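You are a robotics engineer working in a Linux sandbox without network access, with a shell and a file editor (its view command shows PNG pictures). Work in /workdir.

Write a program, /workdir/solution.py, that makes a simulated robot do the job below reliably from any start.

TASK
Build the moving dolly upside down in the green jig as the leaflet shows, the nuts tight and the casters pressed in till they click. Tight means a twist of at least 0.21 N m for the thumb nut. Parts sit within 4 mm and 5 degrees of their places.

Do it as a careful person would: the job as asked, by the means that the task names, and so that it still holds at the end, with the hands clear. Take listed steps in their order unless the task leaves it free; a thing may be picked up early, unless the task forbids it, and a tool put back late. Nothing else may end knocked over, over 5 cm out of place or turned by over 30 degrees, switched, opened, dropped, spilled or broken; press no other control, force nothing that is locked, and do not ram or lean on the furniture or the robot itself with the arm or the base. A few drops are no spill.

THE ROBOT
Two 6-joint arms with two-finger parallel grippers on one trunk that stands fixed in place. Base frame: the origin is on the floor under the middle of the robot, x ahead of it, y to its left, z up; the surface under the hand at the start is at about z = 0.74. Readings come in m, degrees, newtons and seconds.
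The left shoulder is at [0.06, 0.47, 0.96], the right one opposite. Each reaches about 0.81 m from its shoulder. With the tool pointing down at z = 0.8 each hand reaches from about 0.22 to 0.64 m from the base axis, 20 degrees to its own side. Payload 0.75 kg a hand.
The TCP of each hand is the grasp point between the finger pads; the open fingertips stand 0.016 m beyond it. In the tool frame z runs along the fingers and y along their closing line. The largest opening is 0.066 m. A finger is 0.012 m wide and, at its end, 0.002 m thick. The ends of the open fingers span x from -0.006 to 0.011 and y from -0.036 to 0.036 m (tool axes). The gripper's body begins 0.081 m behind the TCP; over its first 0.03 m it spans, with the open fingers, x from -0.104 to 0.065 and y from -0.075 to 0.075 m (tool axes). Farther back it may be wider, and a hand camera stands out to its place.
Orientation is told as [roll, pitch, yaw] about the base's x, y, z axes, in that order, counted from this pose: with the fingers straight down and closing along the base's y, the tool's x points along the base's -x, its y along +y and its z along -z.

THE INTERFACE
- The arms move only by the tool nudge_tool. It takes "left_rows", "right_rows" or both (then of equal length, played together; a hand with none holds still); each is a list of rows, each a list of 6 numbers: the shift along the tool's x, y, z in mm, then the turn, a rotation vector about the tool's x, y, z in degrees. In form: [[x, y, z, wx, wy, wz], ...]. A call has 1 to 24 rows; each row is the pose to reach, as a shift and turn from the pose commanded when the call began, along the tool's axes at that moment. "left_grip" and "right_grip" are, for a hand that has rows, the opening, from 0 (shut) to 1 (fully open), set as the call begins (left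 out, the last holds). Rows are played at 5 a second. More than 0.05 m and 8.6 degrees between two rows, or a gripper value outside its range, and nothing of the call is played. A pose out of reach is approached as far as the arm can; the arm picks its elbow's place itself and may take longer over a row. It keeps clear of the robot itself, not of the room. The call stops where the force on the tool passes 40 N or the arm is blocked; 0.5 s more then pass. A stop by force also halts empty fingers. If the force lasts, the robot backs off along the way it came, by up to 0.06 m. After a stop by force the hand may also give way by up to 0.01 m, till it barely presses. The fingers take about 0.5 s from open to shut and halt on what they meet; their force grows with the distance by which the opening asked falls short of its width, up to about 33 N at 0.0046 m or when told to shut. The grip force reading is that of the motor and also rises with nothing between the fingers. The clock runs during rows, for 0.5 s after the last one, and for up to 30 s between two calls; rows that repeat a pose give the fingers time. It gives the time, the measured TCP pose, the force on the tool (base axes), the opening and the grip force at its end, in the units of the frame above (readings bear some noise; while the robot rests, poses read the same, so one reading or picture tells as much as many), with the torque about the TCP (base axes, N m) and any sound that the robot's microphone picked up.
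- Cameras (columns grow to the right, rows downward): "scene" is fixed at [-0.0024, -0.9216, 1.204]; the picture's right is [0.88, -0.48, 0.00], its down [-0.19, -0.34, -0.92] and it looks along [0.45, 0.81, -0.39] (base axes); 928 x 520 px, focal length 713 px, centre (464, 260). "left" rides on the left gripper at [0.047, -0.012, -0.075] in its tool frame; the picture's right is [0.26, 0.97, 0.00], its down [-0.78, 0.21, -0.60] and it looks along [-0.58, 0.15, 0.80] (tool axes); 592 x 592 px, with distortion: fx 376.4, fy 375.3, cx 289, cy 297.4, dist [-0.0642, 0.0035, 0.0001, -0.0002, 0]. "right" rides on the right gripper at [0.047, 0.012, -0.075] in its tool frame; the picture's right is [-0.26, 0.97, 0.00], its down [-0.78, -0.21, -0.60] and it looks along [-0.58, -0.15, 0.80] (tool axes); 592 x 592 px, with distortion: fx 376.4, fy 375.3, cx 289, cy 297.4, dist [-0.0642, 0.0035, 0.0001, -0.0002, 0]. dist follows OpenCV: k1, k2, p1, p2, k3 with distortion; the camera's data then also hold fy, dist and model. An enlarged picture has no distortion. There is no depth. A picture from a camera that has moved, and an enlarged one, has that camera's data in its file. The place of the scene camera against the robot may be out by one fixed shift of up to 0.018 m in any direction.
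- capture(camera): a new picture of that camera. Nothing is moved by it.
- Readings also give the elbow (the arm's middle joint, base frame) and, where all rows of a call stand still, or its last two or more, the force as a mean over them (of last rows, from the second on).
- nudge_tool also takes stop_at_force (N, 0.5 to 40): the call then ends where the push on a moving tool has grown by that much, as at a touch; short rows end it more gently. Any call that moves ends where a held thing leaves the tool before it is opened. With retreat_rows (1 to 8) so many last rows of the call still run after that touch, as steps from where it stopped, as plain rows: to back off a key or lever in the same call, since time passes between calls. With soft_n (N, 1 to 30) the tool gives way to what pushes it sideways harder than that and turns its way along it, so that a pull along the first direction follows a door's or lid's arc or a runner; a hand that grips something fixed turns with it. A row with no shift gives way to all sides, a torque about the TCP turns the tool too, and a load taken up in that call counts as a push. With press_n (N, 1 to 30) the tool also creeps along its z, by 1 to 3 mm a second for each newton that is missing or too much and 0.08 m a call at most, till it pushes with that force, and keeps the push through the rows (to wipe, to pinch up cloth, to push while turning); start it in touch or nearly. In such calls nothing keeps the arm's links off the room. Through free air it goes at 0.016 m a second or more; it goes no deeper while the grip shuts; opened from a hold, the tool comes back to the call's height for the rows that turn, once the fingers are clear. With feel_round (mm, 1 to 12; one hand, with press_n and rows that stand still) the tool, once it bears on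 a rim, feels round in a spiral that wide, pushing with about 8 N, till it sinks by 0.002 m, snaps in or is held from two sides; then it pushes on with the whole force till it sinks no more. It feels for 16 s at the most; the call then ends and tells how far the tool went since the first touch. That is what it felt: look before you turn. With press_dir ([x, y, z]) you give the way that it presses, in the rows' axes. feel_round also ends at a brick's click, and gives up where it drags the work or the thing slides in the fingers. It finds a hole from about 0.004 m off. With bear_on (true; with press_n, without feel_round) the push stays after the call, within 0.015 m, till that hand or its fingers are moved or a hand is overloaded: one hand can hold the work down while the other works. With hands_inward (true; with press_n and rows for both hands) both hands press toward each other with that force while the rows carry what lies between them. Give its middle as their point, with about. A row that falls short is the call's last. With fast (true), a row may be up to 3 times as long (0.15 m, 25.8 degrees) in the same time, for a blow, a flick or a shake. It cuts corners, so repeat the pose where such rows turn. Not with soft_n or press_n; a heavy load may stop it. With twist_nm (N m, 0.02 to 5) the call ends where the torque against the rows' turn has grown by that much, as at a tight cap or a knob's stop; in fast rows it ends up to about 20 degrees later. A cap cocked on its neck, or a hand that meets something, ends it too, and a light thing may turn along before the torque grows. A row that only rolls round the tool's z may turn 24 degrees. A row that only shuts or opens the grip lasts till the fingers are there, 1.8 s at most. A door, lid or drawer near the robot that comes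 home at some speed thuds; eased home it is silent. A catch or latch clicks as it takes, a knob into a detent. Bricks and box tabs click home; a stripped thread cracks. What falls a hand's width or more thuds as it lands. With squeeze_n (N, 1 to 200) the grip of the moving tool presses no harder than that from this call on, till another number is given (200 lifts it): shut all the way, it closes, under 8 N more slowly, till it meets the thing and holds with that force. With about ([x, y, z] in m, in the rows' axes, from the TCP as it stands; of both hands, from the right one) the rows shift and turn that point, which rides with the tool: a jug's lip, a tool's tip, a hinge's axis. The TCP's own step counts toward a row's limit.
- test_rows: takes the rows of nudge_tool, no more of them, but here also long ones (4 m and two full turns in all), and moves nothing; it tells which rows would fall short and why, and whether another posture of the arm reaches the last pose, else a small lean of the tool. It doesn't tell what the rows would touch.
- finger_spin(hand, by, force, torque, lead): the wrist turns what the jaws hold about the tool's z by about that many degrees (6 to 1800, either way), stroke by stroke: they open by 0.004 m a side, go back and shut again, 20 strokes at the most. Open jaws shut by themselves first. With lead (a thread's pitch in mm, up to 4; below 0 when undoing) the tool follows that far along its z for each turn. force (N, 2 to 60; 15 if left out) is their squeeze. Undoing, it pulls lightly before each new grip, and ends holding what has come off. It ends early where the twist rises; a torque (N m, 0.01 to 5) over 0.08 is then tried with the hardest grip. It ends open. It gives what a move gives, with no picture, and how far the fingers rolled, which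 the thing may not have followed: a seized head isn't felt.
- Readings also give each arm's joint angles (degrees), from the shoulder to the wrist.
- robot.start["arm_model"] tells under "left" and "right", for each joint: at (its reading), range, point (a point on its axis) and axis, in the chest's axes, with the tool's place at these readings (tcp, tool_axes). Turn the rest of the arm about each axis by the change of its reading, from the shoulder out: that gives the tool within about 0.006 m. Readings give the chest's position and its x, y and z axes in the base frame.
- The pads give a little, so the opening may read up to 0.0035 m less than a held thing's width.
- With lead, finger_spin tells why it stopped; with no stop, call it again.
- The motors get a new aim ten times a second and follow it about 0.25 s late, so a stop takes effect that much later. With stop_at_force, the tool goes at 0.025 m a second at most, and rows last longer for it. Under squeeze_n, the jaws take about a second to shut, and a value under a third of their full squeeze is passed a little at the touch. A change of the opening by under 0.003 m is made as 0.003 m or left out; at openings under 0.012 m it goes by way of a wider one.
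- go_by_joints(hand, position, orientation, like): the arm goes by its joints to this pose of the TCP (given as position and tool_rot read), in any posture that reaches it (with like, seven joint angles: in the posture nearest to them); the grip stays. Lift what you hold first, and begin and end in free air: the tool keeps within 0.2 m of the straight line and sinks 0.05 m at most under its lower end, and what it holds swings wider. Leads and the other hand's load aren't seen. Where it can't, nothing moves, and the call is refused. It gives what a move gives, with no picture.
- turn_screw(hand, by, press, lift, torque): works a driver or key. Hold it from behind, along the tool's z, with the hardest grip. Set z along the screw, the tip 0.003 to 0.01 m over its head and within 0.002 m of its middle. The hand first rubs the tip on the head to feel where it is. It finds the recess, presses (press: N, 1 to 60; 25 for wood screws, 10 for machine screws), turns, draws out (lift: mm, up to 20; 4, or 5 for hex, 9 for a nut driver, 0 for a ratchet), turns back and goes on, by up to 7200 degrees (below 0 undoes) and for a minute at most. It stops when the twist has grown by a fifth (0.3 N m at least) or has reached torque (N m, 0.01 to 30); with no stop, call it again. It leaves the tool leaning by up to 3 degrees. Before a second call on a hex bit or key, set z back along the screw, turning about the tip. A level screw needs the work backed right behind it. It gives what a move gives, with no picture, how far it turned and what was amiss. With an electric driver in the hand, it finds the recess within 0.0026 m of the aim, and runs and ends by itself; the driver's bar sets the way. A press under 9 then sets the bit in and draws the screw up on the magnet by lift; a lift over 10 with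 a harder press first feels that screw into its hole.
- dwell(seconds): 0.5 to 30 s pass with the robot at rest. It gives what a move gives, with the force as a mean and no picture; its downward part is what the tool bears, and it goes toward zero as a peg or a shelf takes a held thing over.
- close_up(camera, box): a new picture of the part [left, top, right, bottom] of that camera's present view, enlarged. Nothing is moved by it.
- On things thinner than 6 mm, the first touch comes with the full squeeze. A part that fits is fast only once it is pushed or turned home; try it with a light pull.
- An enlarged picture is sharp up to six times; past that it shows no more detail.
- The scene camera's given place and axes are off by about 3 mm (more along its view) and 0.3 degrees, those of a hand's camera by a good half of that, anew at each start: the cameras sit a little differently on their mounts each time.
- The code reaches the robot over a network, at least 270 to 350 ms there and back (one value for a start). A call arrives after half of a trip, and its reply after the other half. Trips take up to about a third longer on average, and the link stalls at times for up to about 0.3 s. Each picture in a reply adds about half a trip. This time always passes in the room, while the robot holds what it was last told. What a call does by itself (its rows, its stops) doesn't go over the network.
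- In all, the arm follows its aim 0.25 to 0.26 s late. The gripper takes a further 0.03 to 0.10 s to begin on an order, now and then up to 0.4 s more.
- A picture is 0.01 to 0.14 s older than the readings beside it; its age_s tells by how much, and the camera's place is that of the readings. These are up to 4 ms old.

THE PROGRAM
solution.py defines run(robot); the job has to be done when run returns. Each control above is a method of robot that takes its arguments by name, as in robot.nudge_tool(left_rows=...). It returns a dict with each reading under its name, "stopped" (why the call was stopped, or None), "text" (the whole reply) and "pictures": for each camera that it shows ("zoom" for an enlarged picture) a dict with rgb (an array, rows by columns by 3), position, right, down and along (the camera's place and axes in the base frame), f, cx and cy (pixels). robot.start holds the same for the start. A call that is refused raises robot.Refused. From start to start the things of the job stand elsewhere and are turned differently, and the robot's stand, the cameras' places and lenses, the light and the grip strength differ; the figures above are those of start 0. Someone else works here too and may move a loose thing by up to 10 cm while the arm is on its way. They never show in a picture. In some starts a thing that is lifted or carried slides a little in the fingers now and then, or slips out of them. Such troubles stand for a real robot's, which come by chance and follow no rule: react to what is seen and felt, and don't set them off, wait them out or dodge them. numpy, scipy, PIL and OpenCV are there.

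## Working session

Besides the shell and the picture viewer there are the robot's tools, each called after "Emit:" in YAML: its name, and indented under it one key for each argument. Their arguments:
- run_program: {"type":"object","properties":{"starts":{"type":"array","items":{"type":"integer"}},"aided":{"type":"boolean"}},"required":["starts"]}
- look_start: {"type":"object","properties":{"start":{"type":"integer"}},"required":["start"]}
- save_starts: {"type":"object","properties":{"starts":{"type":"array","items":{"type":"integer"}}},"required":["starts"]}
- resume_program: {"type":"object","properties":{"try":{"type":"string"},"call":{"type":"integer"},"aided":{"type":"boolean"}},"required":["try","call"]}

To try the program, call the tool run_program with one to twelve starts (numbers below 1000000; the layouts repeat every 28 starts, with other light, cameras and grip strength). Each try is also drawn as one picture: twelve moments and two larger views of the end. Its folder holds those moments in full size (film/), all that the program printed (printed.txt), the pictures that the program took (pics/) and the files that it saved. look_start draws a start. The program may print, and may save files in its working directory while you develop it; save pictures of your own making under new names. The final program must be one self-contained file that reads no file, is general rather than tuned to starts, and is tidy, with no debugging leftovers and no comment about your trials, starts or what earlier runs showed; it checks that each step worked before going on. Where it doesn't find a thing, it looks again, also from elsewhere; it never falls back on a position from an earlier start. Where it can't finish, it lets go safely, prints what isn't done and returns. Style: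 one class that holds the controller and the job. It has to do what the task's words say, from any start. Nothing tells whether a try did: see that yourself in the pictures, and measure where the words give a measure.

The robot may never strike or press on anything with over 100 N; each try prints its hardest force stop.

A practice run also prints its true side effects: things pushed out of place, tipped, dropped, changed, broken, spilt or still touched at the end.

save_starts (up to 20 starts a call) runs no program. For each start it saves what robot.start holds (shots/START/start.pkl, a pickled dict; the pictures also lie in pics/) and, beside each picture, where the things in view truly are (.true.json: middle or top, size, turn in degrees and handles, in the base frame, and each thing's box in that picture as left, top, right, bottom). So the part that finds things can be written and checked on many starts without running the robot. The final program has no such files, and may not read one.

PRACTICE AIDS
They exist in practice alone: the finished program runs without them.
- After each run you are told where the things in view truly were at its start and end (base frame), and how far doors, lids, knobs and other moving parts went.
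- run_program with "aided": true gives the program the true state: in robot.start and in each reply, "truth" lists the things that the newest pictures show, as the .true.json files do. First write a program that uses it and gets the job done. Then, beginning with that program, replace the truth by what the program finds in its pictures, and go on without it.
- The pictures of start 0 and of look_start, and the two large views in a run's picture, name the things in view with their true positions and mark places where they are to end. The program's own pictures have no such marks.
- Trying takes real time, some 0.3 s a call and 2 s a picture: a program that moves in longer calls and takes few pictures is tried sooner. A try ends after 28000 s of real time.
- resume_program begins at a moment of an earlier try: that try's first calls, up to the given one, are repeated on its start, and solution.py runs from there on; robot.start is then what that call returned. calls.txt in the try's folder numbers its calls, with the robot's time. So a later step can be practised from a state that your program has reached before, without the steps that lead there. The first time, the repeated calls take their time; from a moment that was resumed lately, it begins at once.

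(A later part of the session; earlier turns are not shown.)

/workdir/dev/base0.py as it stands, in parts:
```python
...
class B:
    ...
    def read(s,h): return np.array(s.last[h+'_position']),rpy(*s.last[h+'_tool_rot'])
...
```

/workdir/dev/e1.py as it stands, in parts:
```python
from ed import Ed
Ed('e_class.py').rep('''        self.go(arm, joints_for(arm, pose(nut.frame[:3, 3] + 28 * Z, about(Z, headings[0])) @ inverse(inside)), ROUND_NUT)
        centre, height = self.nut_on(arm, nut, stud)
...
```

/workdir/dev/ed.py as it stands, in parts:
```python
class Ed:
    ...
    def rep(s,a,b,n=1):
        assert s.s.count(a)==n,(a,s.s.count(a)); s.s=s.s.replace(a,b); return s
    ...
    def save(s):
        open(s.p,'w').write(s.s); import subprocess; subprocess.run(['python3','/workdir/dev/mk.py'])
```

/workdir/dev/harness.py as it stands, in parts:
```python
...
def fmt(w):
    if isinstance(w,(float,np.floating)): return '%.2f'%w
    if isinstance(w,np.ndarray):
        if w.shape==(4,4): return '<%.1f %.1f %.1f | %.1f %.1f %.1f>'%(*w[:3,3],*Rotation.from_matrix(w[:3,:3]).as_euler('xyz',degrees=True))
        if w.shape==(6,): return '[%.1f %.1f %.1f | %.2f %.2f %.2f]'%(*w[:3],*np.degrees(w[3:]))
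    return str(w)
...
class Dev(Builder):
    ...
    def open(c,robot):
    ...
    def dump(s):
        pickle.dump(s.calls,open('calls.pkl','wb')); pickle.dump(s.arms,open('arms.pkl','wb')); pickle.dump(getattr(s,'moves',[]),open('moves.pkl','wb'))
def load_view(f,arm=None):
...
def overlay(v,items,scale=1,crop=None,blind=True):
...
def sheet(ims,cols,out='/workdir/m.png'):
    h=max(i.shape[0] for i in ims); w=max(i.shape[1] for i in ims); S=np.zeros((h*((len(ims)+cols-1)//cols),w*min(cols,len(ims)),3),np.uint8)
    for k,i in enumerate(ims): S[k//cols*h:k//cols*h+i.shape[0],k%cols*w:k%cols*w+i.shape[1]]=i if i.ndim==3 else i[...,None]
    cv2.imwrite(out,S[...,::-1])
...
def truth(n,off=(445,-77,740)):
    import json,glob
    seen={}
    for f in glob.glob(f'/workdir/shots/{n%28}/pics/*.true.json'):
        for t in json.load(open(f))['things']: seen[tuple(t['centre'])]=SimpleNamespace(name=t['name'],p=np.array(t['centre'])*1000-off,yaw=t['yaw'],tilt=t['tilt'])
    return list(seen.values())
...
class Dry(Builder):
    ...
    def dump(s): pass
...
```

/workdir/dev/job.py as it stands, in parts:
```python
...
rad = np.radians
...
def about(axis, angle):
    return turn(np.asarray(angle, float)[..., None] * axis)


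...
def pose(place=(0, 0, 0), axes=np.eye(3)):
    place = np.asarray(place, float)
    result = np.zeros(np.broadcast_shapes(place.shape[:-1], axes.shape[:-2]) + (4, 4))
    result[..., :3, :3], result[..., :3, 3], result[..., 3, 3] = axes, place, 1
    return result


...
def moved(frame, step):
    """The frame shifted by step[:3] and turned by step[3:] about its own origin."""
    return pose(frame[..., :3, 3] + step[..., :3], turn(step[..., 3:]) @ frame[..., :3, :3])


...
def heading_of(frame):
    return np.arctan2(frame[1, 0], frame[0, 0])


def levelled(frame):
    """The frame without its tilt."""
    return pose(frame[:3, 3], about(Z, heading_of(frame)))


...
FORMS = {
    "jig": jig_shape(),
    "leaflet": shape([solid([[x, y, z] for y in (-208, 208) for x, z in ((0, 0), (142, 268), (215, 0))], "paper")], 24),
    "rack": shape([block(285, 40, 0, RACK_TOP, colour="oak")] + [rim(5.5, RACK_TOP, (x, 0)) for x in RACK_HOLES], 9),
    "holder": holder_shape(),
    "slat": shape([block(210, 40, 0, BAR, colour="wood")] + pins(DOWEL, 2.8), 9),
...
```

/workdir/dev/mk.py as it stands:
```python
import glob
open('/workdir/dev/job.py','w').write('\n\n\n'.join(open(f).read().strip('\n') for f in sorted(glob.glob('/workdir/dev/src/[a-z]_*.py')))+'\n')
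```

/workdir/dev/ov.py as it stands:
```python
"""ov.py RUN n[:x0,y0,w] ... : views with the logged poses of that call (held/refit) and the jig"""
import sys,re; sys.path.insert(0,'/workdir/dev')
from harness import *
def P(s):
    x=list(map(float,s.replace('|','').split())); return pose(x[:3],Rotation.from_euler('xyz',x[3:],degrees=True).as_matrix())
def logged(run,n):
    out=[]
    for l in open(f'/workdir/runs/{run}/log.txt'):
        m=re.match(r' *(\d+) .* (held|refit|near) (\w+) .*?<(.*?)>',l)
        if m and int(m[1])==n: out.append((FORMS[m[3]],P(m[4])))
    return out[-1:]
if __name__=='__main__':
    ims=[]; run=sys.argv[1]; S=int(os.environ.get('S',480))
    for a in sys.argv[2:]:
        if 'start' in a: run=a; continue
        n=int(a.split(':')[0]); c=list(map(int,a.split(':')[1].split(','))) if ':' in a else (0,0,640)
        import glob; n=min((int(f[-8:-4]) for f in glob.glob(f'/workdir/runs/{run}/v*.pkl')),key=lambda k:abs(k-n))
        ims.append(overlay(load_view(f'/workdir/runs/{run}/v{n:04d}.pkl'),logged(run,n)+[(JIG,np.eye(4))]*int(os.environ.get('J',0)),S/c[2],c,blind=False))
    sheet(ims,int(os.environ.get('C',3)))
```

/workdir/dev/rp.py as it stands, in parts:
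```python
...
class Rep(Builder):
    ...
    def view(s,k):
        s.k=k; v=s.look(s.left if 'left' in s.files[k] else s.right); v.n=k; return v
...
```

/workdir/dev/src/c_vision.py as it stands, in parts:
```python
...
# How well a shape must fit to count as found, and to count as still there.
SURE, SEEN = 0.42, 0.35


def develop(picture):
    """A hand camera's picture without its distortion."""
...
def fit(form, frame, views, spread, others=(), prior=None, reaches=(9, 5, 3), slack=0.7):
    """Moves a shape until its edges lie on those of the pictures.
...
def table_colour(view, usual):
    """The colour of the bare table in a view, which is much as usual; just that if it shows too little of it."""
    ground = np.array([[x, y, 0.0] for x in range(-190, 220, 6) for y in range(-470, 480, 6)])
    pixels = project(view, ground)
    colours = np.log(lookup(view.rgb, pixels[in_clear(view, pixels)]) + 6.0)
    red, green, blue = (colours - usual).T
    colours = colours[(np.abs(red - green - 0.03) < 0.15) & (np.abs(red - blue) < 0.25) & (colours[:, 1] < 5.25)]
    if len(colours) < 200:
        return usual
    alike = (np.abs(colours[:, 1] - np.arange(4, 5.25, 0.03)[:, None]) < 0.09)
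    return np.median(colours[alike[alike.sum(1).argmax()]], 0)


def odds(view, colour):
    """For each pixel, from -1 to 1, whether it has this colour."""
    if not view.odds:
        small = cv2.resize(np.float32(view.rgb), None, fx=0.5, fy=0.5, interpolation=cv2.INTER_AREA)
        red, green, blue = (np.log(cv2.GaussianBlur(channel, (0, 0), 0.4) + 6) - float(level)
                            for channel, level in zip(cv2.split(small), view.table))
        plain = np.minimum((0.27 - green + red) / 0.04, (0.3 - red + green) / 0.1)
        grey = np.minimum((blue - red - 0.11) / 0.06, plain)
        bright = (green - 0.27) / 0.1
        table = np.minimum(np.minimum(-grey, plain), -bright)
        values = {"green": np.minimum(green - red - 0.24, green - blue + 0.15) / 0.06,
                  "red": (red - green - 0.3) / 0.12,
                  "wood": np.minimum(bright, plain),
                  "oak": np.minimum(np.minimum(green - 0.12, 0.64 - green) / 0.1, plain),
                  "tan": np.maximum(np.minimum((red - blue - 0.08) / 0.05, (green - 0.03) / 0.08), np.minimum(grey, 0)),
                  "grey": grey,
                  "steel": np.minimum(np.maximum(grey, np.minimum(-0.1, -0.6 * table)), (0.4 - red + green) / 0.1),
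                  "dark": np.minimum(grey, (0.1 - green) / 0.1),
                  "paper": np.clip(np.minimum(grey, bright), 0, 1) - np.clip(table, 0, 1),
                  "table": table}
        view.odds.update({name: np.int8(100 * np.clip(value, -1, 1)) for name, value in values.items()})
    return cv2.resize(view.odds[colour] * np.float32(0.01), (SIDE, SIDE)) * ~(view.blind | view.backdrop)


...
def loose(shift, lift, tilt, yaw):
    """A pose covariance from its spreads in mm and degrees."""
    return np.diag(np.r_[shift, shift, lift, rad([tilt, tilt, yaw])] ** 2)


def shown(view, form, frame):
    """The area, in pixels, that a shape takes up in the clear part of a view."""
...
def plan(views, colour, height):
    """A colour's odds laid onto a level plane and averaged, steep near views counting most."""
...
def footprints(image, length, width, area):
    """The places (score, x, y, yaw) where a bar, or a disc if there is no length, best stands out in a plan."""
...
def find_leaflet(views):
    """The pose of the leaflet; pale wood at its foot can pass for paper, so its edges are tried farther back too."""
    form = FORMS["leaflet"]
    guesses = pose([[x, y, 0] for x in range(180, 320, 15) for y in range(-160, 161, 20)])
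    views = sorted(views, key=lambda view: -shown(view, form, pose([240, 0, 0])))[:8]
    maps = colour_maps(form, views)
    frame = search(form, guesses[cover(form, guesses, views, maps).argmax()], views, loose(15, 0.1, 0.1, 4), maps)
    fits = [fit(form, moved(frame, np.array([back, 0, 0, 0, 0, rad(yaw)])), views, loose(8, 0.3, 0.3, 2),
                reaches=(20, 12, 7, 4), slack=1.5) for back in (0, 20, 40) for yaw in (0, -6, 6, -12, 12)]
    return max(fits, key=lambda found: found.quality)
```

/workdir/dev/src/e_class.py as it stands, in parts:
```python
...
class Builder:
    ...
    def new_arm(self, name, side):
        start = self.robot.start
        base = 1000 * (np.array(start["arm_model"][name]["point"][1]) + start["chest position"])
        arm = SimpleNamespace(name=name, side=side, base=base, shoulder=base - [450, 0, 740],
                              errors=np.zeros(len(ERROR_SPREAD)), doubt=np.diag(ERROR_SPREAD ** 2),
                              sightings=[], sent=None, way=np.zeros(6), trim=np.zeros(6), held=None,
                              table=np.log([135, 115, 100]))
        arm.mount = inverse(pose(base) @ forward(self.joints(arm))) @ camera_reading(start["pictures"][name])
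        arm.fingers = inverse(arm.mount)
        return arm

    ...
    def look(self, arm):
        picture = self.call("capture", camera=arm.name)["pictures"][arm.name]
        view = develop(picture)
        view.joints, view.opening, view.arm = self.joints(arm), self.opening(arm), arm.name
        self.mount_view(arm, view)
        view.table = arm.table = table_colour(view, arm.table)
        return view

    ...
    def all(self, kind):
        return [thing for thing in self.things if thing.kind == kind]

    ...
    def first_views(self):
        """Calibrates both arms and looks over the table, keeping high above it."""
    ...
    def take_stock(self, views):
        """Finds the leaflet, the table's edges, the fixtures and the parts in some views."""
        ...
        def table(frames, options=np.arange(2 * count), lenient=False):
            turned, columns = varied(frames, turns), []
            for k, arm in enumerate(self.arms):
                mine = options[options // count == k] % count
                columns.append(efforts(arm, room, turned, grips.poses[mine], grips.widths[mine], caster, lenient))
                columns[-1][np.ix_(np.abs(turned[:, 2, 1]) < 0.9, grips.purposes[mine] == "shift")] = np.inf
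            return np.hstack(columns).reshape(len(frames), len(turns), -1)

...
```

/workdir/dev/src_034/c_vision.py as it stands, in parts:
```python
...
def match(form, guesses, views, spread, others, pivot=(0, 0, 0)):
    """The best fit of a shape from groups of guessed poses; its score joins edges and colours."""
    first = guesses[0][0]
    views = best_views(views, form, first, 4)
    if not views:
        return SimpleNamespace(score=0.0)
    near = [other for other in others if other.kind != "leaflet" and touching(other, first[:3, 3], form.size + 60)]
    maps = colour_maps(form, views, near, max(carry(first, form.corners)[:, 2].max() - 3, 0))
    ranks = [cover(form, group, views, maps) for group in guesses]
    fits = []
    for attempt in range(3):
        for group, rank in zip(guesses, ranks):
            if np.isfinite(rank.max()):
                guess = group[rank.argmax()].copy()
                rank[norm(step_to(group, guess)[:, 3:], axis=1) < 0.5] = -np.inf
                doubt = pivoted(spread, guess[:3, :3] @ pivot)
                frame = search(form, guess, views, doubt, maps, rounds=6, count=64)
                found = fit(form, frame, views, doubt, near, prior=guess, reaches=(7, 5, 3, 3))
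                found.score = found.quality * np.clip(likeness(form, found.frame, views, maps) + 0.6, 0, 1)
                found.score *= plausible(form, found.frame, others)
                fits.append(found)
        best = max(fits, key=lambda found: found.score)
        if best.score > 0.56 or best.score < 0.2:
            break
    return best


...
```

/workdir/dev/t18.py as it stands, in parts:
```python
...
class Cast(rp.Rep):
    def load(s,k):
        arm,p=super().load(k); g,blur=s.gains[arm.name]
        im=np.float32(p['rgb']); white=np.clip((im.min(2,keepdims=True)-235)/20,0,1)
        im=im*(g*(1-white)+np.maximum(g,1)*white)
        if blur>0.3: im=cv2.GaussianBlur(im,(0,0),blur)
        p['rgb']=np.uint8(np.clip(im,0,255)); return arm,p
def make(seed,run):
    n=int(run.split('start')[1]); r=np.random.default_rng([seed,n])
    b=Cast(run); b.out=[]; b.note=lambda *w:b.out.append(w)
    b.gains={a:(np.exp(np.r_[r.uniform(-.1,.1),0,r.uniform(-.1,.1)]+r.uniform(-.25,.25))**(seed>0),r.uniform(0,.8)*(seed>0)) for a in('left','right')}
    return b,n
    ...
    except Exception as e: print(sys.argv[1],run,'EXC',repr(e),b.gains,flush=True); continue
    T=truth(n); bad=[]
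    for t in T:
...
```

```bash
cd /workdir; export OMP_NUM_THREADS=1 OPENBLAS_NUM_THREADS=1; A=$(ls -d runs/042_* | sed 's/runs\///'); B=$(ls -d runs/045_* | grep -v 74 | sed 's/runs\///'); (python3 dev/t18.py 1 $A > /tmp/s1a.txt 2>&1 &) ; timeout 570 python3 dev/t18.py 1 $B > /tmp/s1b.txt 2>&1; cat /tmp/s1a.txt /tmp/s1b.txt
```

```text
1 start53 0.28/0.14/4.5 0.14/0.05/4.7 jig55 L241,-3,-2 q77 bo69,65 ra71 ra59,57 sl70 ho49 ca67,67,65,32 nu69,69,69,67 wa75,74,73,67 
1 start56 0.22/0.20/4.5 0.21/0.18/4.7 jig61 L243,53,-3 q79 bo75,73 ra76 ra75,62 sl68 ho54 ca73,69,67,45 nu75,75,75,73 wa79,77,77,76 
1 start57 0.21/0.28/4.6 0.04/0.09/4.9 jig57 L248,-9,-1 q73 bo77,70 ra72 ra65,60 sl75 ho54 ca65,64,62,60 nu68,66,65,64 wa78,78,77,72 
1 start59 0.17/0.08/4.6 0.11/0.14/4.4 jig59 L236,8,-5 q78 bo69,44 ra67 ra66,53 sl71 ho55 ca72,65,64,63 nu72,71,70,68 wa79,79,78,75 BAD board@19,212 off 91
1 start60 0.16/0.04/4.9 0.12/0.01/4.6 jig60 L236,-10,-1 q78 bo79,74 ra73 ra71,56 sl69 ho54 ca72,69,67,56 nu76,75,75,74 wa79,78,77,75 
1 start61 0.07/0.10/4.7 0.11/0.11/4.8 jig56 L228,32,-1 q74 bo74,68 ra72 ra68,58 sl63 ho54 ca66,61,60,59 nu71,70,70,69 wa76,74,71,64 
1 start63 0.20/0.24/4.4 0.18/0.01/4.7 jig62 L209,-39,4 q76 bo81,71 ra67 ra67,67 sl73 ho37 ca67,66,62,43 nu70,69,68,68 wa77,76,74,67 
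1 start64 0.30/0.28/4.6 0.29/0.26/4.7 jig57 L247,-0,2 q75 bo73,68 ra73 ra68,57 sl62 ho53 ca69,66,64,64 nu72,72,72,71 wa74,72,71,65 
1 start65 0.27/0.28/4.5 0.16/0.27/4.6 jig55 L239,-45,2 q72 bo75,70 ra70 ra60,55 sl67 ho49 ca66,65,63,58 nu65,64,63,60 wa78,78,77,70 
1 start66 0.12/0.22/4.8 0.08/0.14/4.6 jig62 L245,-31,-3 q76 bo74,74 ra68 ra68,59 sl69 ho32 ca69,68,68,66 nu74,72,70,70 wa79,79,60,60 
1 start67 0.22/0.12/4.7 0.16/0.11/4.9 jig60 L231,-58,1 q72 bo79,72 ra67 ra62,57 sl69 ho35 ca67,66,64,48 nu71,70,66,65 wa79,79,78,78 
1 start71 0.13/0.08/4.5 0.16/0.17/4.7 jig58 L224,60,-1 q76 bo81,70 ra71 ra66,62 sl73 ho55 ca67,67,67,55 nu71,71,70,69 wa80,77,75,69 
1 start75 0.23/0.03/4.3 0.12/0.22/4.6 jig60 L221,-51,-0 q77 bo76,72 ra72 ra67,65 sl70 ho53 ca68,61,58,58 nu69,68,67,66 wa79,78,76,74 
1 start76 0.12/0.16/4.9 0.19/0.06/4.6 jig61 L223,-7,-0 q72 bo74,73 ra70 ra72,61 sl71 ho40 ca72,71,71,59 nu76,75,75,73 wa80,78,77,77 
1 start77 0.19/0.11/4.6 0.22/0.17/4.6 jig54 L241,-15,-3 q76 bo75,67 ra67 ra59,55 sl64 ho50 ca63,63,63,61 nu68,68,65,61 wa75,74,73,72 
1 start78 0.17/0.19/4.8 0.18/0.12/4.5 jig58 L241,3,-1 q77 bo77,72 ra73 ra69,63 sl73 ho56 ca72,72,70,64 nu75,75,74,72 wa80,80,79,78 
1 start79 0.31/0.22/4.9 0.18/0.21/4.9 jig62 L254,59,-0 q44 bo75,70 ra72 ra67,31 sl34 ho ca64,61,61 nu79,75,74,70 wa47 
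1 start82 0.22/0.17/4.8 0.06/0.19/4.7 jig58 L227,56,-1 q75 bo79,68 ra70 ra68,57 sl72 ho37 ca68,67,67,55 nu76,76,74,73 wa80,79,78,75 
1 start83 0.10/0.24/4.8 0.28/0.06/4.5 jig58 L244,26,1 q78 bo74,70 ra75 ra71,68 sl71 ho58 ca70,69,64,63 nu74,73,73,72 wa80,79,78,77 
1 start84 0.15/0.18/4.7 0.17/0.22/5.2 jig61 L243,51,-3 q77 bo68,66 ra70 ra73,62 sl69 ho56 ca72,67,65,50 nu75,73,73,71 wa80,79,78,78 
1 start86 0.18/0.20/4.3 0.22/0.14/4.7 jig58 L245,-31,1 q74 bo74,68 ra74 ra68,66 sl69 ho53 ca69,68,66,65 nu70,70,68,67 wa78,78,77,76 
1 start89 0.26/0.15/4.5 0.22/0.16/4.6 jig60 L228,34,-1 q76 bo77,72 ra69 ra68,59 sl71 ho56 ca71,63,63,61 nu75,73,73,70 wa78,77,76,76 
```

```bash
cd /workdir; export OMP_NUM_THREADS=1 OPENBLAS_NUM_THREADS=1; grep -n "def truth" -A10 dev/harness.py dev/t5.py | head -20; (python3 dev/t18.py 0 042_start59 045_start79 > /tmp/s0.txt 2>&1 &); cat > /tmp/a.py <<'E'
import sys; sys.path.insert(0,'/workdir/dev')
from t18 import *
b,n=make(1,'045_start79'); print(b.gains)
V=b.first_views()
for k,v in enumerate(V): v.n=k; print(k,'%.2f/%.2f/%.2f'%(v.table[0]-v.table[1],v.table[1]-v.table[2],v.table[1]),end=' | ')
form=FORMS['leaflet']
vs=sorted(V, key=lambda view: -shown(view, form, pose([240, 0, 0])))[:8]
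f=find_leaflet(V); print(fmt(f.frame),f.quality)
ims=[overlay(v,[(form,f.frame)],.6,blind=False) for v in vs]+[cv2.resize(np.uint8(127+120*odds(v,'paper')),(384,384)) for v in vs]
sheet(ims,4)
for v in V: v.odds={}
b.robot=None; b.note=None
pickle.dump(V,open('/tmp/v79.pkl','wb'))
E
python3 /tmp/a.py; sleep 45; cat /tmp/s0.txt
```

```text
dev/harness.py:126:def truth(n,off=(445,-77,740)):
dev/harness.py-127-    import json,glob
dev/harness.py-128-    seen={}
dev/harness.py-129-    for f in glob.glob(f'/workdir/shots/{n%28}/pics/*.true.json'):
dev/harness.py-130-        for t in json.load(open(f))['things']: seen[tuple(t['centre'])]=SimpleNamespace(name=t['name'],p=np.array(t['centre'])*1000-off,yaw=t['yaw'],tilt=t['tilt'])
dev/harness.py-131-    return list(seen.values())
dev/harness.py-132-def near_views(V,p,dmax=330,r=0):
dev/harness.py-133-    return [v for v in V if norm(v.frame[:3,3]-p)<dmax and (p-v.frame[:3,3])@v.frame[:3,2]>30 and (np.abs(project(v,p)-320)<290+r).all() and (r or not lookup(v.blind,project(v,p)))]
dev/harness.py-134-def crop(v,p,size,items,px=280,blind=False):
dev/harness.py-135-    w=size*v.focal/((p-v.frame[:3,3])@v.frame[:3,2]); c=project(v,p); w=max(int(w),8); return overlay(v,items,px/w,(c[0]-w/2,c[1]-w/2,w),blind)
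dev/harness.py-136-class Dry(Builder):
{'left': (array([0.95, 0.94, 0.93]), 0.3396097703198751), 'right': (array([1.38, 1.27, 1.28]), 0.005689837764267214)}
0 0.28/0.22/5.16 | 1 0.29/0.24/5.20 | 2 0.29/0.24/5.18 | 3 0.30/0.23/5.06 | 4 0.29/0.23/5.08 | 5 0.28/0.22/5.19 | 6 0.28/0.23/5.19 | 7 0.30/0.23/5.13 | 8 0.29/0.24/5.11 | 9 0.30/0.22/4.93 | 10 0.31/0.23/4.93 | 11 0.31/0.23/5.03 | 12 0.31/0.23/5.00 | 13 0.30/0.22/5.11 | 14 0.31/0.23/5.07 | 15 0.31/0.23/5.02 | 16 0.31/0.22/4.87 | 17 0.19/0.21/4.78 | 18 0.19/0.23/4.78 | 19 0.19/0.23/4.63 | 20 0.18/0.21/5.01 | 21 0.18/0.21/4.93 | 22 0.19/0.21/4.81 | 23 0.18/0.22/4.90 | 24 0.17/0.22/4.86 | 25 0.18/0.21/4.91 | <254.2 58.7 -0.1 | 0.1 0.3 -0.1> 0.4375563179877764
0 start59 0.18/0.11/4.5 0.18/0.12/4.6 jig61 L236,8,-5 q78 bo75,72 ra67 ra67,56 sl72 ho55 ca72,67,64,62 nu72,71,70,68 wa79,79,78,75 
0 start79 0.23/0.22/4.7 0.17/0.21/5.0 jig62 L255,-4,-0 q70 bo75,70 ra72 ra68,68 sl73 ho54 ca71,69,64,64 nu78,74,73,72 wa79,79,79,78 
```

View /workdir/m.png

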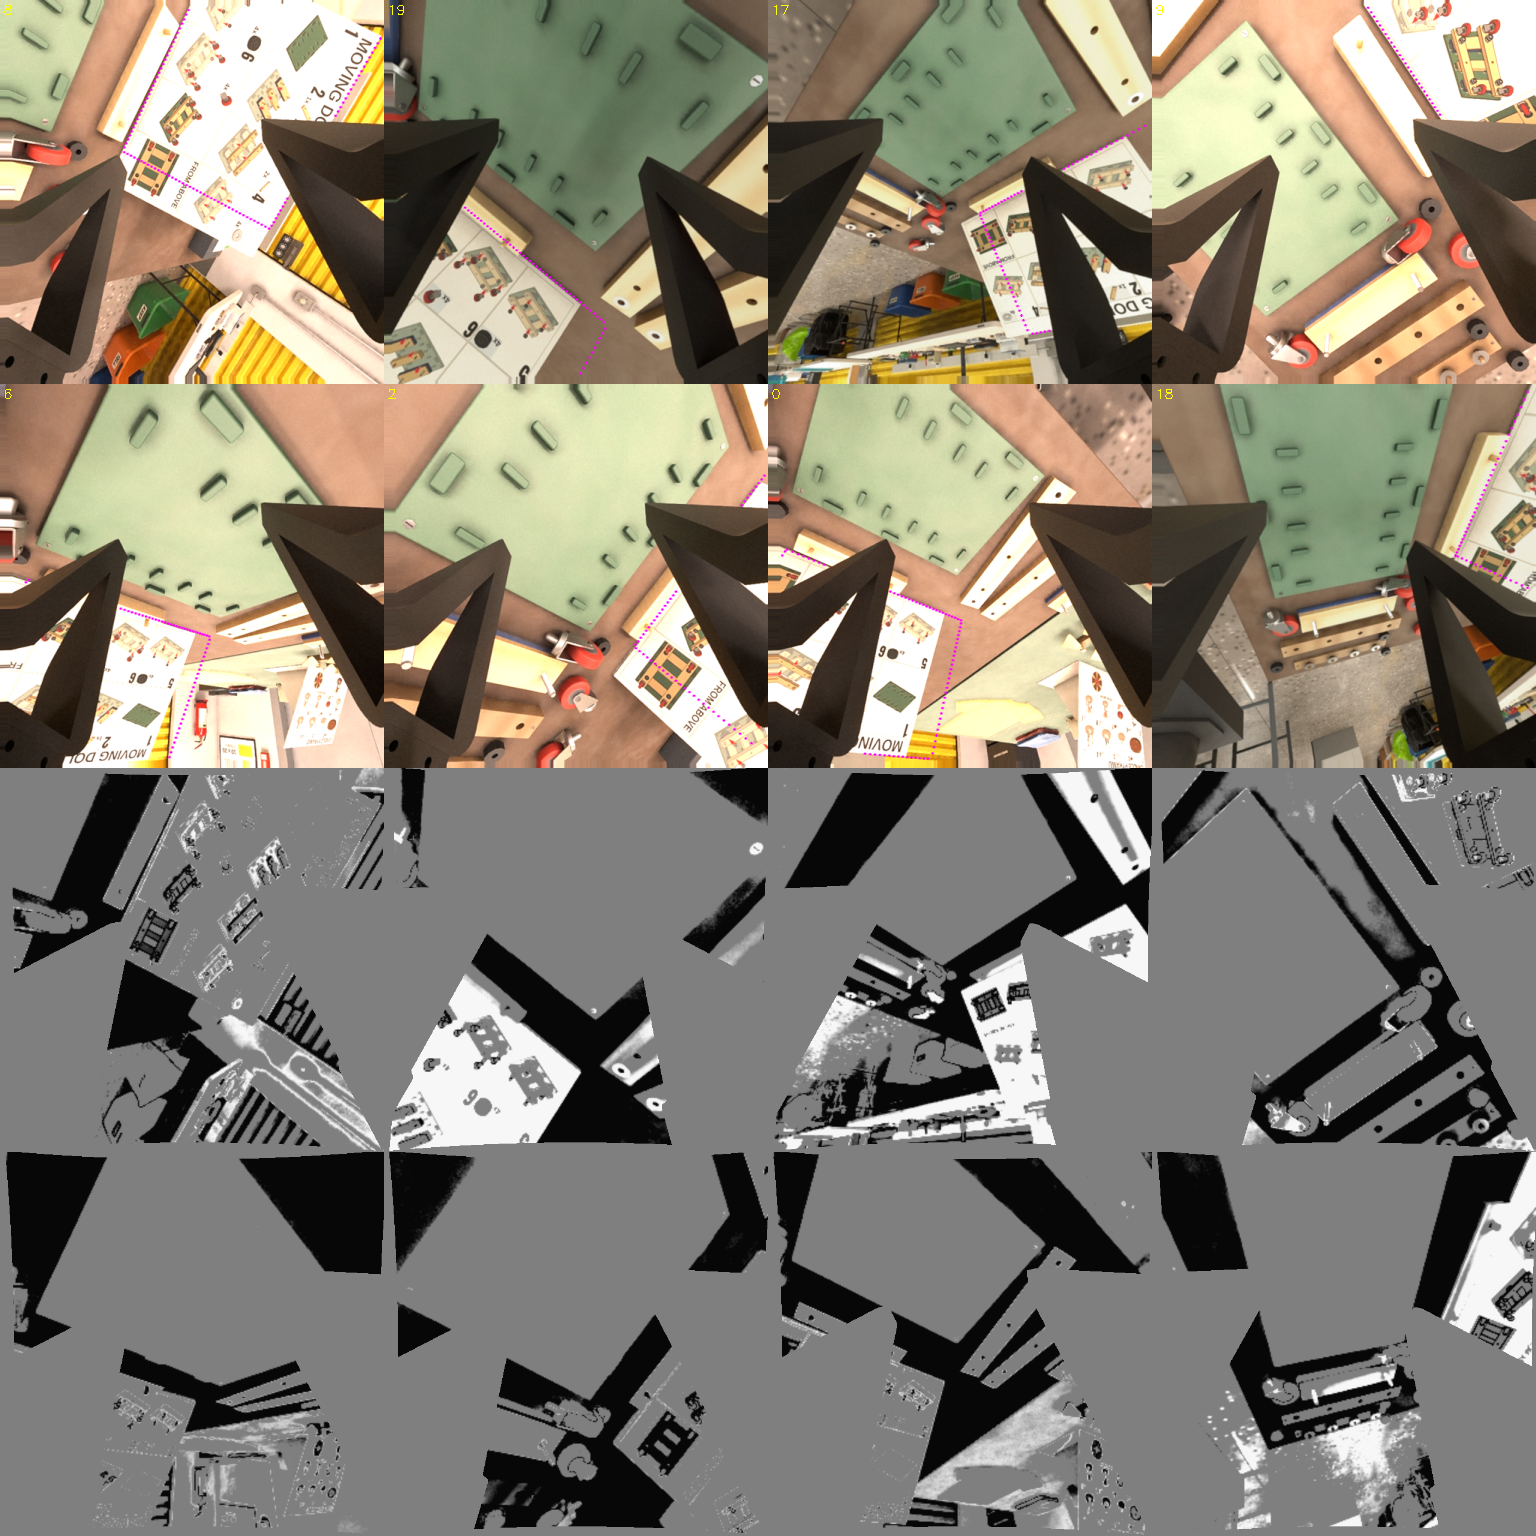

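```bash
cd /workdir/dev; cat > /tmp/e.py <<'E'
from ed import Ed
Ed('c_vision.py').rep('''SURE, SEEN = 0.42, 0.35
''','''SURE, SEEN = 0.42, 0.35
# The logarithms of a neutral colour less those of the table, at the same brightness.
NEUTRAL = np.float32([-0.17, 0, 0.15])
''').rep('''    """For each pixel, from -1 to 1, whether it has this colour."""
''','''    """For each pixel, from -1 to 1, whether it has this colour; what is burnt out counts as neutral."""
''').rep('''        red, green, blue = (np.log(cv2.GaussianBlur(channel, (0, 0), 0.4) + 6) - float(level)
                            for channel, level in zip(cv2.split(small), view.table))
''','''        logs = np.log(cv2.GaussianBlur(small, (0, 0), 0.4) + 6) - np.float32(view.table)
        white = NEUTRAL + np.float32(np.log(261) - view.table - NEUTRAL).min()
        light, (red, green, blue) = logs[..., 1], cv2.split(np.minimum(logs, white))
''').rep('bright = (green - 0.27) / 0.1','bright = (light - 0.27) / 0.1').rep('np.minimum(green - 0.12, 0.64 - green)','np.minimum(light - 0.12, 0.64 - light)').rep('(green - 0.03) / 0.08','(light - 0.03) / 0.08').rep('(0.1 - green) / 0.1','(0.1 - light) / 0.1').rep('''    fits = [fit(form, moved(frame, np.array([back, 0, 0, 0, 0, rad(yaw)])), views, loose(8, 0.3, 0.3, 2),
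                reaches=(20, 12, 7, 4), slack=1.5) for back in (0, 20, 40) for yaw in (0, -6, 6, -12, 12)]
    return max(fits, key=lambda found: found.quality)
''','''    for steps in ([[back, 0, 0, 0, 0, rad(yaw)] for back in (0, 20, 40) for yaw in range(-12, 13, 6)],
                  [[0, aside, 0, 0, 0, 0] for aside in range(-75, 76, 25)]):
        best = max((fit(form, start, views, loose(8, 0.3, 0.3, 2), reaches=(20, 12, 7, 4), slack=1.5)
                    for start in moved(frame, np.array(steps, float))), key=lambda found: found.quality)
        frame = pose(best.frame[:3, 3] * [1, 1, 0], about(Z, heading_of(best.frame)))
    return best
''').rep("so its edges are tried farther back too","so poses round about are tried too").save()
E
PYTHONPATH=. python3 /tmp/e.py; cd ..; python3 dev/mk.py; grep -n "def heading_of" -A3 dev/src/*.py; grep -n "def levelled" -A4 dev/src/*.py
python3 - <<'E'
s=open('/workdir/dev/t18.py').read()
s=s.replace("T=truth(n); bad=[]","T=truth2(n); bad=[]").replace("def make(","""def truth2(n):
    import json,glob
    seen={}
    for f in glob.glob(f'/workdir/shots/{n}/pics/*.true.json'):
        for t in json.load(open(f))['things']: seen[tuple(t['centre'])]=SimpleNamespace(name=t['name'],p=np.array(t['centre'])*1000-(445,-77,740))
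    T=list(seen.values())
    if np.median([t.p[1] for t in T if t.name=='washer'])>-390:
        for t in T: t.p=t.p-[50,50,0]
    return T
def make(""")
open('/workdir/dev/t18.py','w').write(s)
E
export OMP_NUM_THREADS=1 OPENBLAS_NUM_THREADS=1; (python3 dev/t18.py 1 042_start59 > /tmp/s0.txt 2>&1 &); python3 dev/t18.py 1 045_start79; sleep 3; cat /tmp/s0.txt
```

```text
dev/src/a_geometry.py:85:def heading_of(frame):
dev/src/a_geometry.py-86-    return np.arctan2(frame[1, 0], frame[0, 0])
dev/src/a_geometry.py-87-
dev/src/a_geometry.py-88-
dev/src/a_geometry.py:89:def levelled(frame):
dev/src/a_geometry.py-90-    """The frame without its tilt."""
dev/src/a_geometry.py-91-    return pose(frame[:3, 3], about(Z, heading_of(frame)))
dev/src/a_geometry.py-92-
dev/src/a_geometry.py-93-
1 start79 0.31/0.22/4.9 0.18/0.21/4.9 jig62 L254,-1,0 q64 bo75,70 ra73 ra69,68 sl73 ho ca64,64,62 nu79,75,74,73 wa47,47,47,46 BAD caster@203,-260 off 115
1 start59 0.17/0.08/4.6 0.11/0.14/4.4 jig59 L236,15,-5 q75 bo69,44 ra67 ra66,53 sl71 ho55 ca72,65,64,63 nu72,71,70,68 wa79,79,78,75 BAD board@19,212 off 91
```

```bash
cd /workdir/dev; cat > /tmp/e.py <<'E'
from ed import Ed
Ed('c_vision.py').rep('''    for steps in ([[back, 0, 0, 0, 0, rad(yaw)] for back in (0, 20, 40) for yaw in range(-12, 13, 6)],
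                  [[0, aside, 0, 0, 0, 0] for aside in range(-75, 76, 25)]):
        best = max((fit(form, start, views, loose(8, 0.3, 0.3, 2), reaches=(20, 12, 7, 4), slack=1.5)
                    for start in moved(frame, np.array(steps, float))), key=lambda found: found.quality)
        frame = pose(best.frame[:3, 3] * [1, 1, 0], about(Z, heading_of(best.frame)))
    return best
''','''    fits = []
    for steps in ([[back, 0, 0, 0, 0, rad(yaw)] for back in (0, 20, 40) for yaw in range(-12, 13, 6)],
                  [[0, aside, 0, 0, 0, 0] for aside in range(-75, 76, 25)]):
        fits += [fit(form, start, views, loose(8, 0.3, 0.3, 2), reaches=(20, 12, 7, 4), slack=1.5)
                 for start in moved(frame, np.array(steps, float))]
        best = max(fits, key=lambda found: found.quality)
        frame = levelled(best.frame)
    return best
''').save()
E
PYTHONPATH=. python3 /tmp/e.py; cd ..; python3 dev/mk.py; export OMP_NUM_THREADS=1 OPENBLAS_NUM_THREADS=1;  B=$(ls -d runs/045_* | grep -v 74 | sed 's/runs\///'); (python3 dev/t18.py 2 $B > /tmp/s2b.txt 2>&1 &) ; cat > /tmp/a.py <<'E'
import sys; sys.path.insert(0,'/workdir/dev')
from t18 import *
b,n=make(1,'042_start59'); print(b.gains)
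V=b.first_views()
for k,v in enumerate(V): v.n=k
b.take_stock(V)
for w in b.out:
    if w[0] in('board','seek','leaflet'): print(*map(fmt,w))
print([(t.name,t.p) for t in truth2(59) if 'board' in t.name])
P=plan(V,'wood',18); print([np.round(p,2).tolist() for p in footprints(P,320,50,b.area)[:8]])
vs=V[21:26]
ims=[overlay(v,[(t.form,t.frame) for t in b.all('board')],.6,blind=False) for v in vs[:4]]+[cv2.resize(np.uint8(127+120*odds(v,'wood')),(384,384)) for v in vs[:3]]+[np.uint8(127+120*P)[:,36:]]
sheet(ims,4)
E
python3 /tmp/a.py
```

```text
{'left': (array([0.79, 0.86, 0.83]), 0.7333938920180957), 'right': (array([1.06, 1.06, 1.1 ]), 0.34520285143448454)}
leaflet <235.8 8.1 0.2 | 0.0 0.9 -4.8> 0.78
board <14.6 303.0 -0.2 | 0.3 0.1 0.0> 0.69
seek board 0.44 <-19.6 -325.6 37.8 | -129.1 0.0 0.1>
board <-19.6 -325.6 37.8 | -129.1 0.0 0.1> 0.44
[('long board', array([ 19., 212.,   9.])), ('long board', array([ 15., 302.,   9.]))]
[[0.86, 15.0, 304.0, 0.0], [0.7, 18.0, 214.0, 3.05], [0.67, -18.0, -317.0, 0.0], [0.67, -99.0, -230.0, 0.0], [0.6, 33.0, 391.0, 0.17], [0.56, 171.0, 58.0, 1.66], [0.4, 72.0, 508.0, 0.0], [0.4, 3.0, -269.0, 2.71]]
```

View /workdir/m.png

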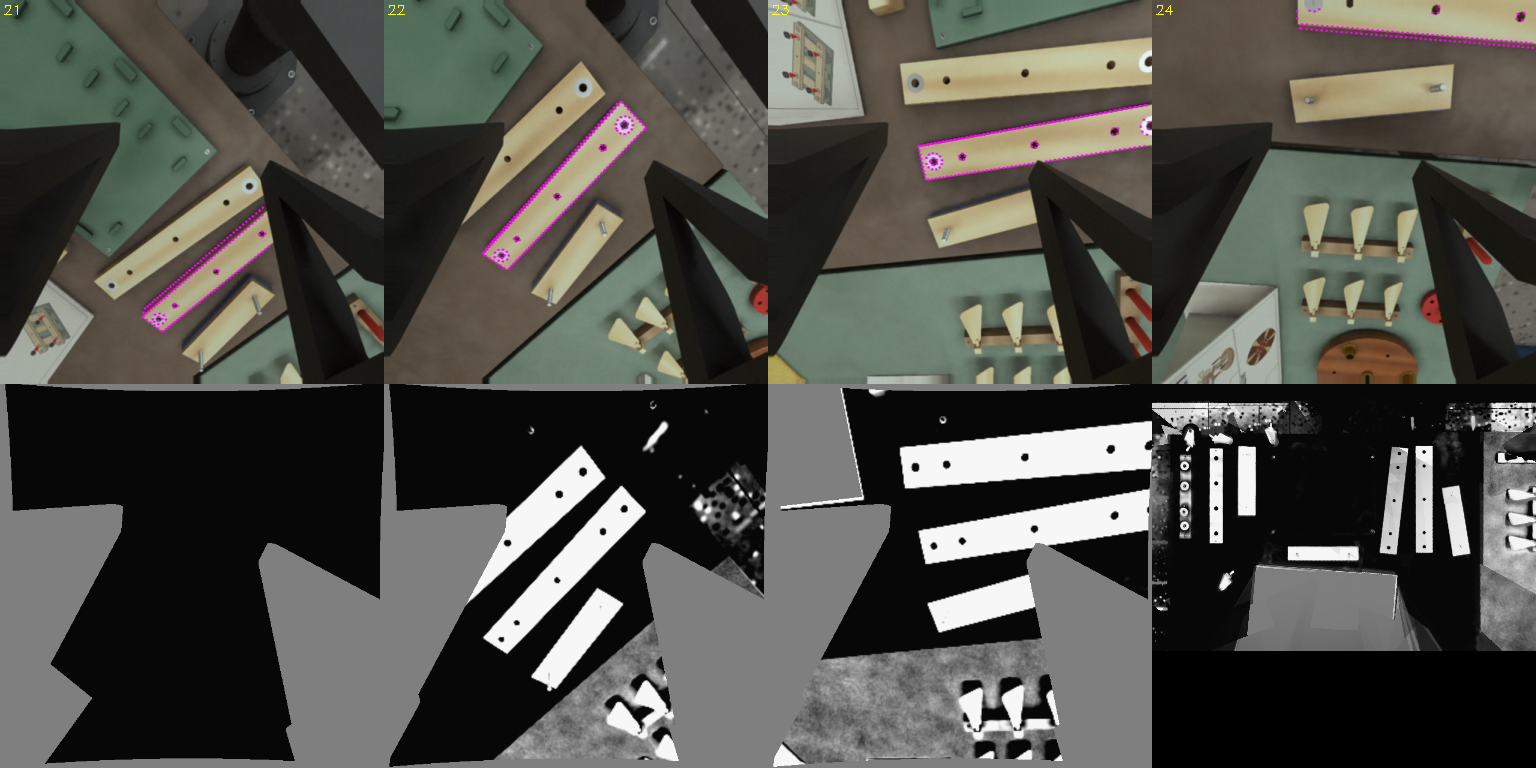

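```bash
cd /workdir/dev; cat > /tmp/e.py <<'E'
from ed import Ed
Ed('c_vision.py').rep("& (colours[:, 1] < 5.25)]","& (green < 0.5)]").rep("np.arange(4, 5.25, 0.03)","np.arange(3.9, 5.4, 0.03)").save()
Ed('e_class.py').rep("table=np.log([135, 115, 100]))","tables=[np.log([135, 115, 100])])").rep('''        view.table = arm.table = table_colour(view, arm.table)
''','''        view.table = table_colour(view, np.median(arm.tables, 0))
        arm.tables.append(view.table)
''').save()
E
PYTHONPATH=. python3 /tmp/e.py; cd ..; pkill -f t18.py; cat /tmp/s2b.txt; python3 dev/mk.py; sed -i 's/tab=lambda a:.*/tab=lambda a:(lambda t:"%.2f\/%.2f\/%.1f"%(t[0]-t[1],t[1]-t[2],t[1]))(np.median(a.tables,0))/' dev/t18.py; export OMP_NUM_THREADS=1 OPENBLAS_NUM_THREADS=1; B=$(ls -d runs/045_* | grep -v 74 | sed 's/runs\///'); (python3 dev/t18.py 1 042_start59 > /tmp/s2b.txt 2>&1; python3 dev/t18.py 2 $B >> /tmp/s2b.txt 2>&1 ) & cat > /tmp/a.py <<'E'
import sys; sys.path.insert(0,'/workdir/dev')
from t5 import *
import glob
for run in ('041_start51','041_start62','041_start58','041_start54','039_start41','035_start29'):
    if not os.path.exists(f'runs/{run}/arms.pkl'): print('no',run); continue
    arms={x.name:x for x in pickle.load(open(f'/workdir/runs/{run}/arms.pkl','rb'))}
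    T={a:[np.log([135,115,100])] for a in arms}; D=[]; out=[]
    for f in sorted(glob.glob(f'/workdir/runs/{run}/v*.pkl'))[:230]:
        a=pickle.load(open(f,'rb'))['arm']; v=load_view(f,arms[a]); u=np.median(T[a],0); t=table_colour(v,u); T[a].append(t); D.append(t[1]-v.table[1])
        if abs(t[1]-v.table[1])>.15: out.append('%s:%.2f>%.2f(%s%.2f)'%(f[-8:-4],v.table[1],t[1],'=' if t is u else '',u[1]))
    print(run,{a:np.percentile(np.array(T[a])[1:,1],[0,5,50,95,100]).round(2).tolist() for a in T},len(out),*out[:14])
E
python3 /tmp/a.py; cat /tmp/s2b.txt
```

```text
2 start71 0.05/0.17/4.5 0.22/0.16/4.6 jig57 L224,58,-1 q75 bo81,70 ra67 ra62,59 sl71 ho53 ca65,65,64,52 nu67,67,67,66 wa78,76,73,66 
2 start75 0.24/0.13/4.3 0.21/0.14/4.6 jig62 L222,-51,-1 q75 bo76,72 ra73 ra67,67 sl70 ho54 ca69,63,61,61 nu72,70,70,68 wa79,79,77,75 
no 041_start51
041_start62 {'right': [4.37, 4.48, 4.62, 4.78, 5.03], 'left': [4.38, 4.41, 4.48, 4.59, 4.85]} 20 0066:5.16>4.39(4.47) 0113:5.06>4.57(4.61) 0120:5.18>4.62(4.61) 0134:5.16>4.48(4.61) 0152:5.19>4.61(=4.61) 0156:5.18>4.61(=4.61) 0160:5.18>4.61(=4.61) 0178:5.01>4.55(4.47) 0182:4.95>4.47(4.47) 0184:4.95>4.47(4.47) 0200:5.13>4.42(4.47) 0206:5.16>4.48(4.47) 0208:5.07>4.55(4.47) 0213:5.06>4.52(4.47)
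041_start58 {'right': [4.39, 4.55, 4.85, 5.04, 5.13], 'left': [4.6, 4.71, 4.85, 5.24, 5.31]} 3 0146:4.93>5.26(4.88) 0154:5.05>5.31(4.92) 0611:4.76>4.54(4.84)
041_start54 {'right': [4.01, 4.28, 4.47, 4.64, 4.78], 'left': [4.47, 4.56, 4.7, 4.9, 5.08]} 31 0077:5.03>4.32(4.42) 0081:5.08>4.39(4.41) 0085:5.00>4.33(4.40) 0087:5.00>4.36(4.39) 0099:4.23>4.39(=4.39) 0114:5.02>4.39(4.39) 0116:5.11>4.43(4.39) 0120:5.05>4.43(4.39) 0126:5.06>4.42(4.39) 0132:5.06>4.45(4.40) 0134:5.09>4.48(4.41) 0136:5.06>4.41(4.41) 0181:5.20>4.76(4.64) 0191:5.18>4.53(4.41)
039_start41 {'right': [4.38, 4.47, 4.61, 4.77, 4.96], 'left': [4.43, 4.5, 4.62, 4.75, 5.06]} 20 0076:5.09>4.48(4.56) 0078:5.11>4.47(4.56) 0082:5.18>4.55(4.55) 0084:5.16>4.53(4.55) 0113:5.13>4.52(4.53) 0144:5.11>4.53(4.56) 0148:5.08>4.59(4.56) 0176:5.12>4.89(4.56) 0180:5.07>4.55(4.57) 0194:5.15>4.96(4.54) 0196:5.12>4.52(4.54) 0200:5.17>4.57(4.54) 0202:5.14>4.96(4.54) 0204:5.14>4.96(4.54)
035_start29 {'right': [4.22, 4.36, 4.55, 4.73, 4.84], 'left': [4.6, 4.66, 4.82, 4.96, 5.09]} 9 0133:5.11>4.36(4.43) 0257:5.12>4.61(4.49) 0265:4.32>4.60(4.48) 0551:5.20>4.45(4.53) 0559:5.21>4.47(4.53) 0562:5.21>4.51(4.53) 0565:5.20>4.44(4.53) 0575:5.21>4.49(4.53) 0739:4.43>4.74(4.54)
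1 start59 0.17/0.08/4.7 0.11/0.14/4.4 jig59 L236,8,-5 q78 bo73,69 ra67 ra66,53 sl71 ho55 ca72,65,64,63 nu71,71,70,68 wa79,79,78,75 
```

```bash
cd /workdir/dev; cat > /tmp/e.py <<'E'
from ed import Ed
Ed('c_vision.py').rep('''    colours = colours[(np.abs(red - green - 0.03) < 0.15) & (np.abs(red - blue) < 0.25) & (green < 0.5)]
''','''    darker_than_wood = green < min(0.45, 5.25 - usual[1])
    colours = colours[(np.abs(red - green - 0.03) < 0.15) & (np.abs(red - blue) < 0.25) & darker_than_wood]
''').rep("np.arange(3.9, 5.4, 0.03)","np.arange(3.9, 5.25, 0.03)").save()
E
PYTHONPATH=. python3 /tmp/e.py; cd ..; pkill -f t18.py; sleep 1; pkill -f t18.py; python3 dev/mk.py; export OMP_NUM_THREADS=1 OPENBLAS_NUM_THREADS=1; A=$(ls -d runs/042_* | sed 's/runs\///'); B=$(ls -d runs/045_* | grep -v 74 | sed 's/runs\///'); (timeout 575 python3 dev/t18.py 2 $A > /tmp/s1a.txt 2>&1 &) ; timeout 570 python3 dev/t18.py 2 $B > /tmp/s1b.txt 2>&1; cat /tmp/s1a.txt /tmp/s1b.txt
```

```text
2 start53 0.18/0.12/4.6 0.25/0.13/4.7 jig58 L241,-3,-2 q77 bo75,68 ra71 ra63,59 sl71 ho49 ca68,67,66,39 nu70,69,69,67 wa75,75,74,67 BAD caster@-165,-456 off 27
2 start56 0.15/0.06/4.4 0.07/0.08/4.4 jig60 L243,47,-3 q78 bo75,74 ra73 ra74,61 sl66 ho53 ca71,66,65,45 nu74,73,73,71 wa79,76,76,75 
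2 start57 0.14/0.16/4.4 0.23/0.10/4.7 jig58 L248,-16,-1 q74 bo79,74 ra72 ra64,60 sl74 ho54 ca65,64,62,60 nu67,66,65,63 wa78,77,76,72 
2 start59 0.17/0.05/4.7 0.25/0.07/4.6 jig58 L235,8,-5 q75 bo74,70 ra64 ra60,55 sl67 ho53 ca71,64,62,61 nu70,69,68,66 wa79,78,78,74 
2 start60 0.23/0.03/4.5 0.09/0.14/4.8 jig63 L237,-9,-1 q78 bo80,74 ra72 ra70,59 sl68 ho53 ca71,70,66,57 nu75,74,74,73 wa78,78,76,74 
2 start61 0.16/0.13/4.9 0.17/0.17/4.8 jig56 L227,32,-1 q74 bo76,71 ra72 ra70,60 sl62 ho54 ca66,62,60,59 nu71,70,70,69 wa75,74,72,65 
2 start63 0.13/0.19/4.3 0.16/0.17/4.4 jig61 L209,-39,4 q75 bo81,70 ra66 ra67,66 sl73 ho36 ca66,66,61,54 nu68,68,67,66 wa77,76,73,63 
2 start64 0.27/0.16/4.3 0.17/0.27/4.6 jig59 L247,7,2 q77 bo75,70 ra74 ra71,58 sl66 ho56 ca70,67,67,66 nu75,74,74,72 wa74,74,72,69 
2 start65 0.26/0.25/4.7 0.14/0.15/4.8 jig60 L240,-52,3 q74 bo74,70 ra73 ra67,56 sl72 ho53 ca68,67,65,62 nu69,68,67,65 wa79,79,77,73 
2 start66 0.21/0.17/4.5 0.16/0.12/4.7 jig60 L244,-24,-3 q77 bo74,74 ra67 ra65,58 sl69 ho32 ca67,67,66,64 nu72,70,68,67 wa78,78,55,67 
2 start67 0.22/0.20/4.5 0.10/0.16/4.6 jig58 L231,-65,1 q78 bo80,71 ra65 ra60,56 sl68 ho34 ca66,64,63,54 nu69,67,63,62 wa78,77,77,77 
2 start71 0.06/0.17/4.5 0.23/0.16/4.6 jig57 L224,58,-1 q75 bo81,70 ra68 ra62,59 sl71 ho50 ca65,64,64,51 nu67,67,67,66 wa78,76,74,66 
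2 start75 0.24/0.11/4.4 0.21/0.14/4.6 jig62 L222,-51,-1 q75 bo76,72 ra73 ra67,67 sl70 ho54 ca69,63,61,60 nu71,70,69,68 wa79,79,77,75 
2 start76 0.04/0.15/4.5 0.15/0.19/4.4 jig61 L222,-4,-0 q73 bo77,73 ra67 ra67,59 sl68 ho34 ca69,67,67,53 nu71,70,69,67 wa76,75,73,72 
2 start77 0.22/0.23/4.4 0.14/0.20/4.5 jig55 L241,-15,-3 q78 bo77,68 ra67 ra60,56 sl64 ho50 ca64,64,62,59 nu68,67,64,61 wa74,73,72,72 
2 start78 0.25/0.18/4.5 0.11/0.07/4.5 jig54 L241,5,-1 q76 bo74,70 ra72 ra68,59 sl72 ho55 ca72,71,69,64 nu74,73,73,71 wa80,80,79,78 
2 start79 0.14/0.16/4.8 0.19/0.22/4.9 jig60 L254,-4,-0 q71 bo73,68 ra68 ra66,64 sl72 ho52 ca70,67,62,61 nu77,72,70,70 wa78,78,78,78 
2 start82 0.19/0.14/4.8 0.19/0.15/4.9 jig60 L226,58,-1 q77 bo79,66 ra67 ra67,57 sl71 ho34 ca66,64,63,51 nu73,73,72,71 wa79,78,78,74 
2 start83 0.13/0.15/4.7 0.15/0.13/4.7 jig62 L244,24,1 q78 bo75,71 ra75 ra73,70 sl73 ho58 ca69,69,64,64 nu74,73,72,71 wa80,78,78,76 BAD board@-14,350 off 5
2 start84 0.21/0.01/4.7 0.13/0.04/4.9 jig55 L241,51,-3 q77 bo71,69 ra67 ra63,62 sl68 ho53 ca70,64,62,43 nu73,70,69,68 wa79,78,77,77 
2 start86 0.20/0.11/4.7 0.26/0.24/4.9 jig60 L246,-36,2 q74 bo70,65 ra75 ra69,67 sl70 ho54 ca70,69,67,66 nu74,73,71,71 wa79,79,78,77 
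2 start89 0.07/0.05/4.7 0.22/0.20/4.5 jig61 L228,32,-1 q77 bo77,73 ra72 ra69,62 sl71 ho58 ca72,65,65,63 nu76,75,75,72 wa78,78,77,77 
```

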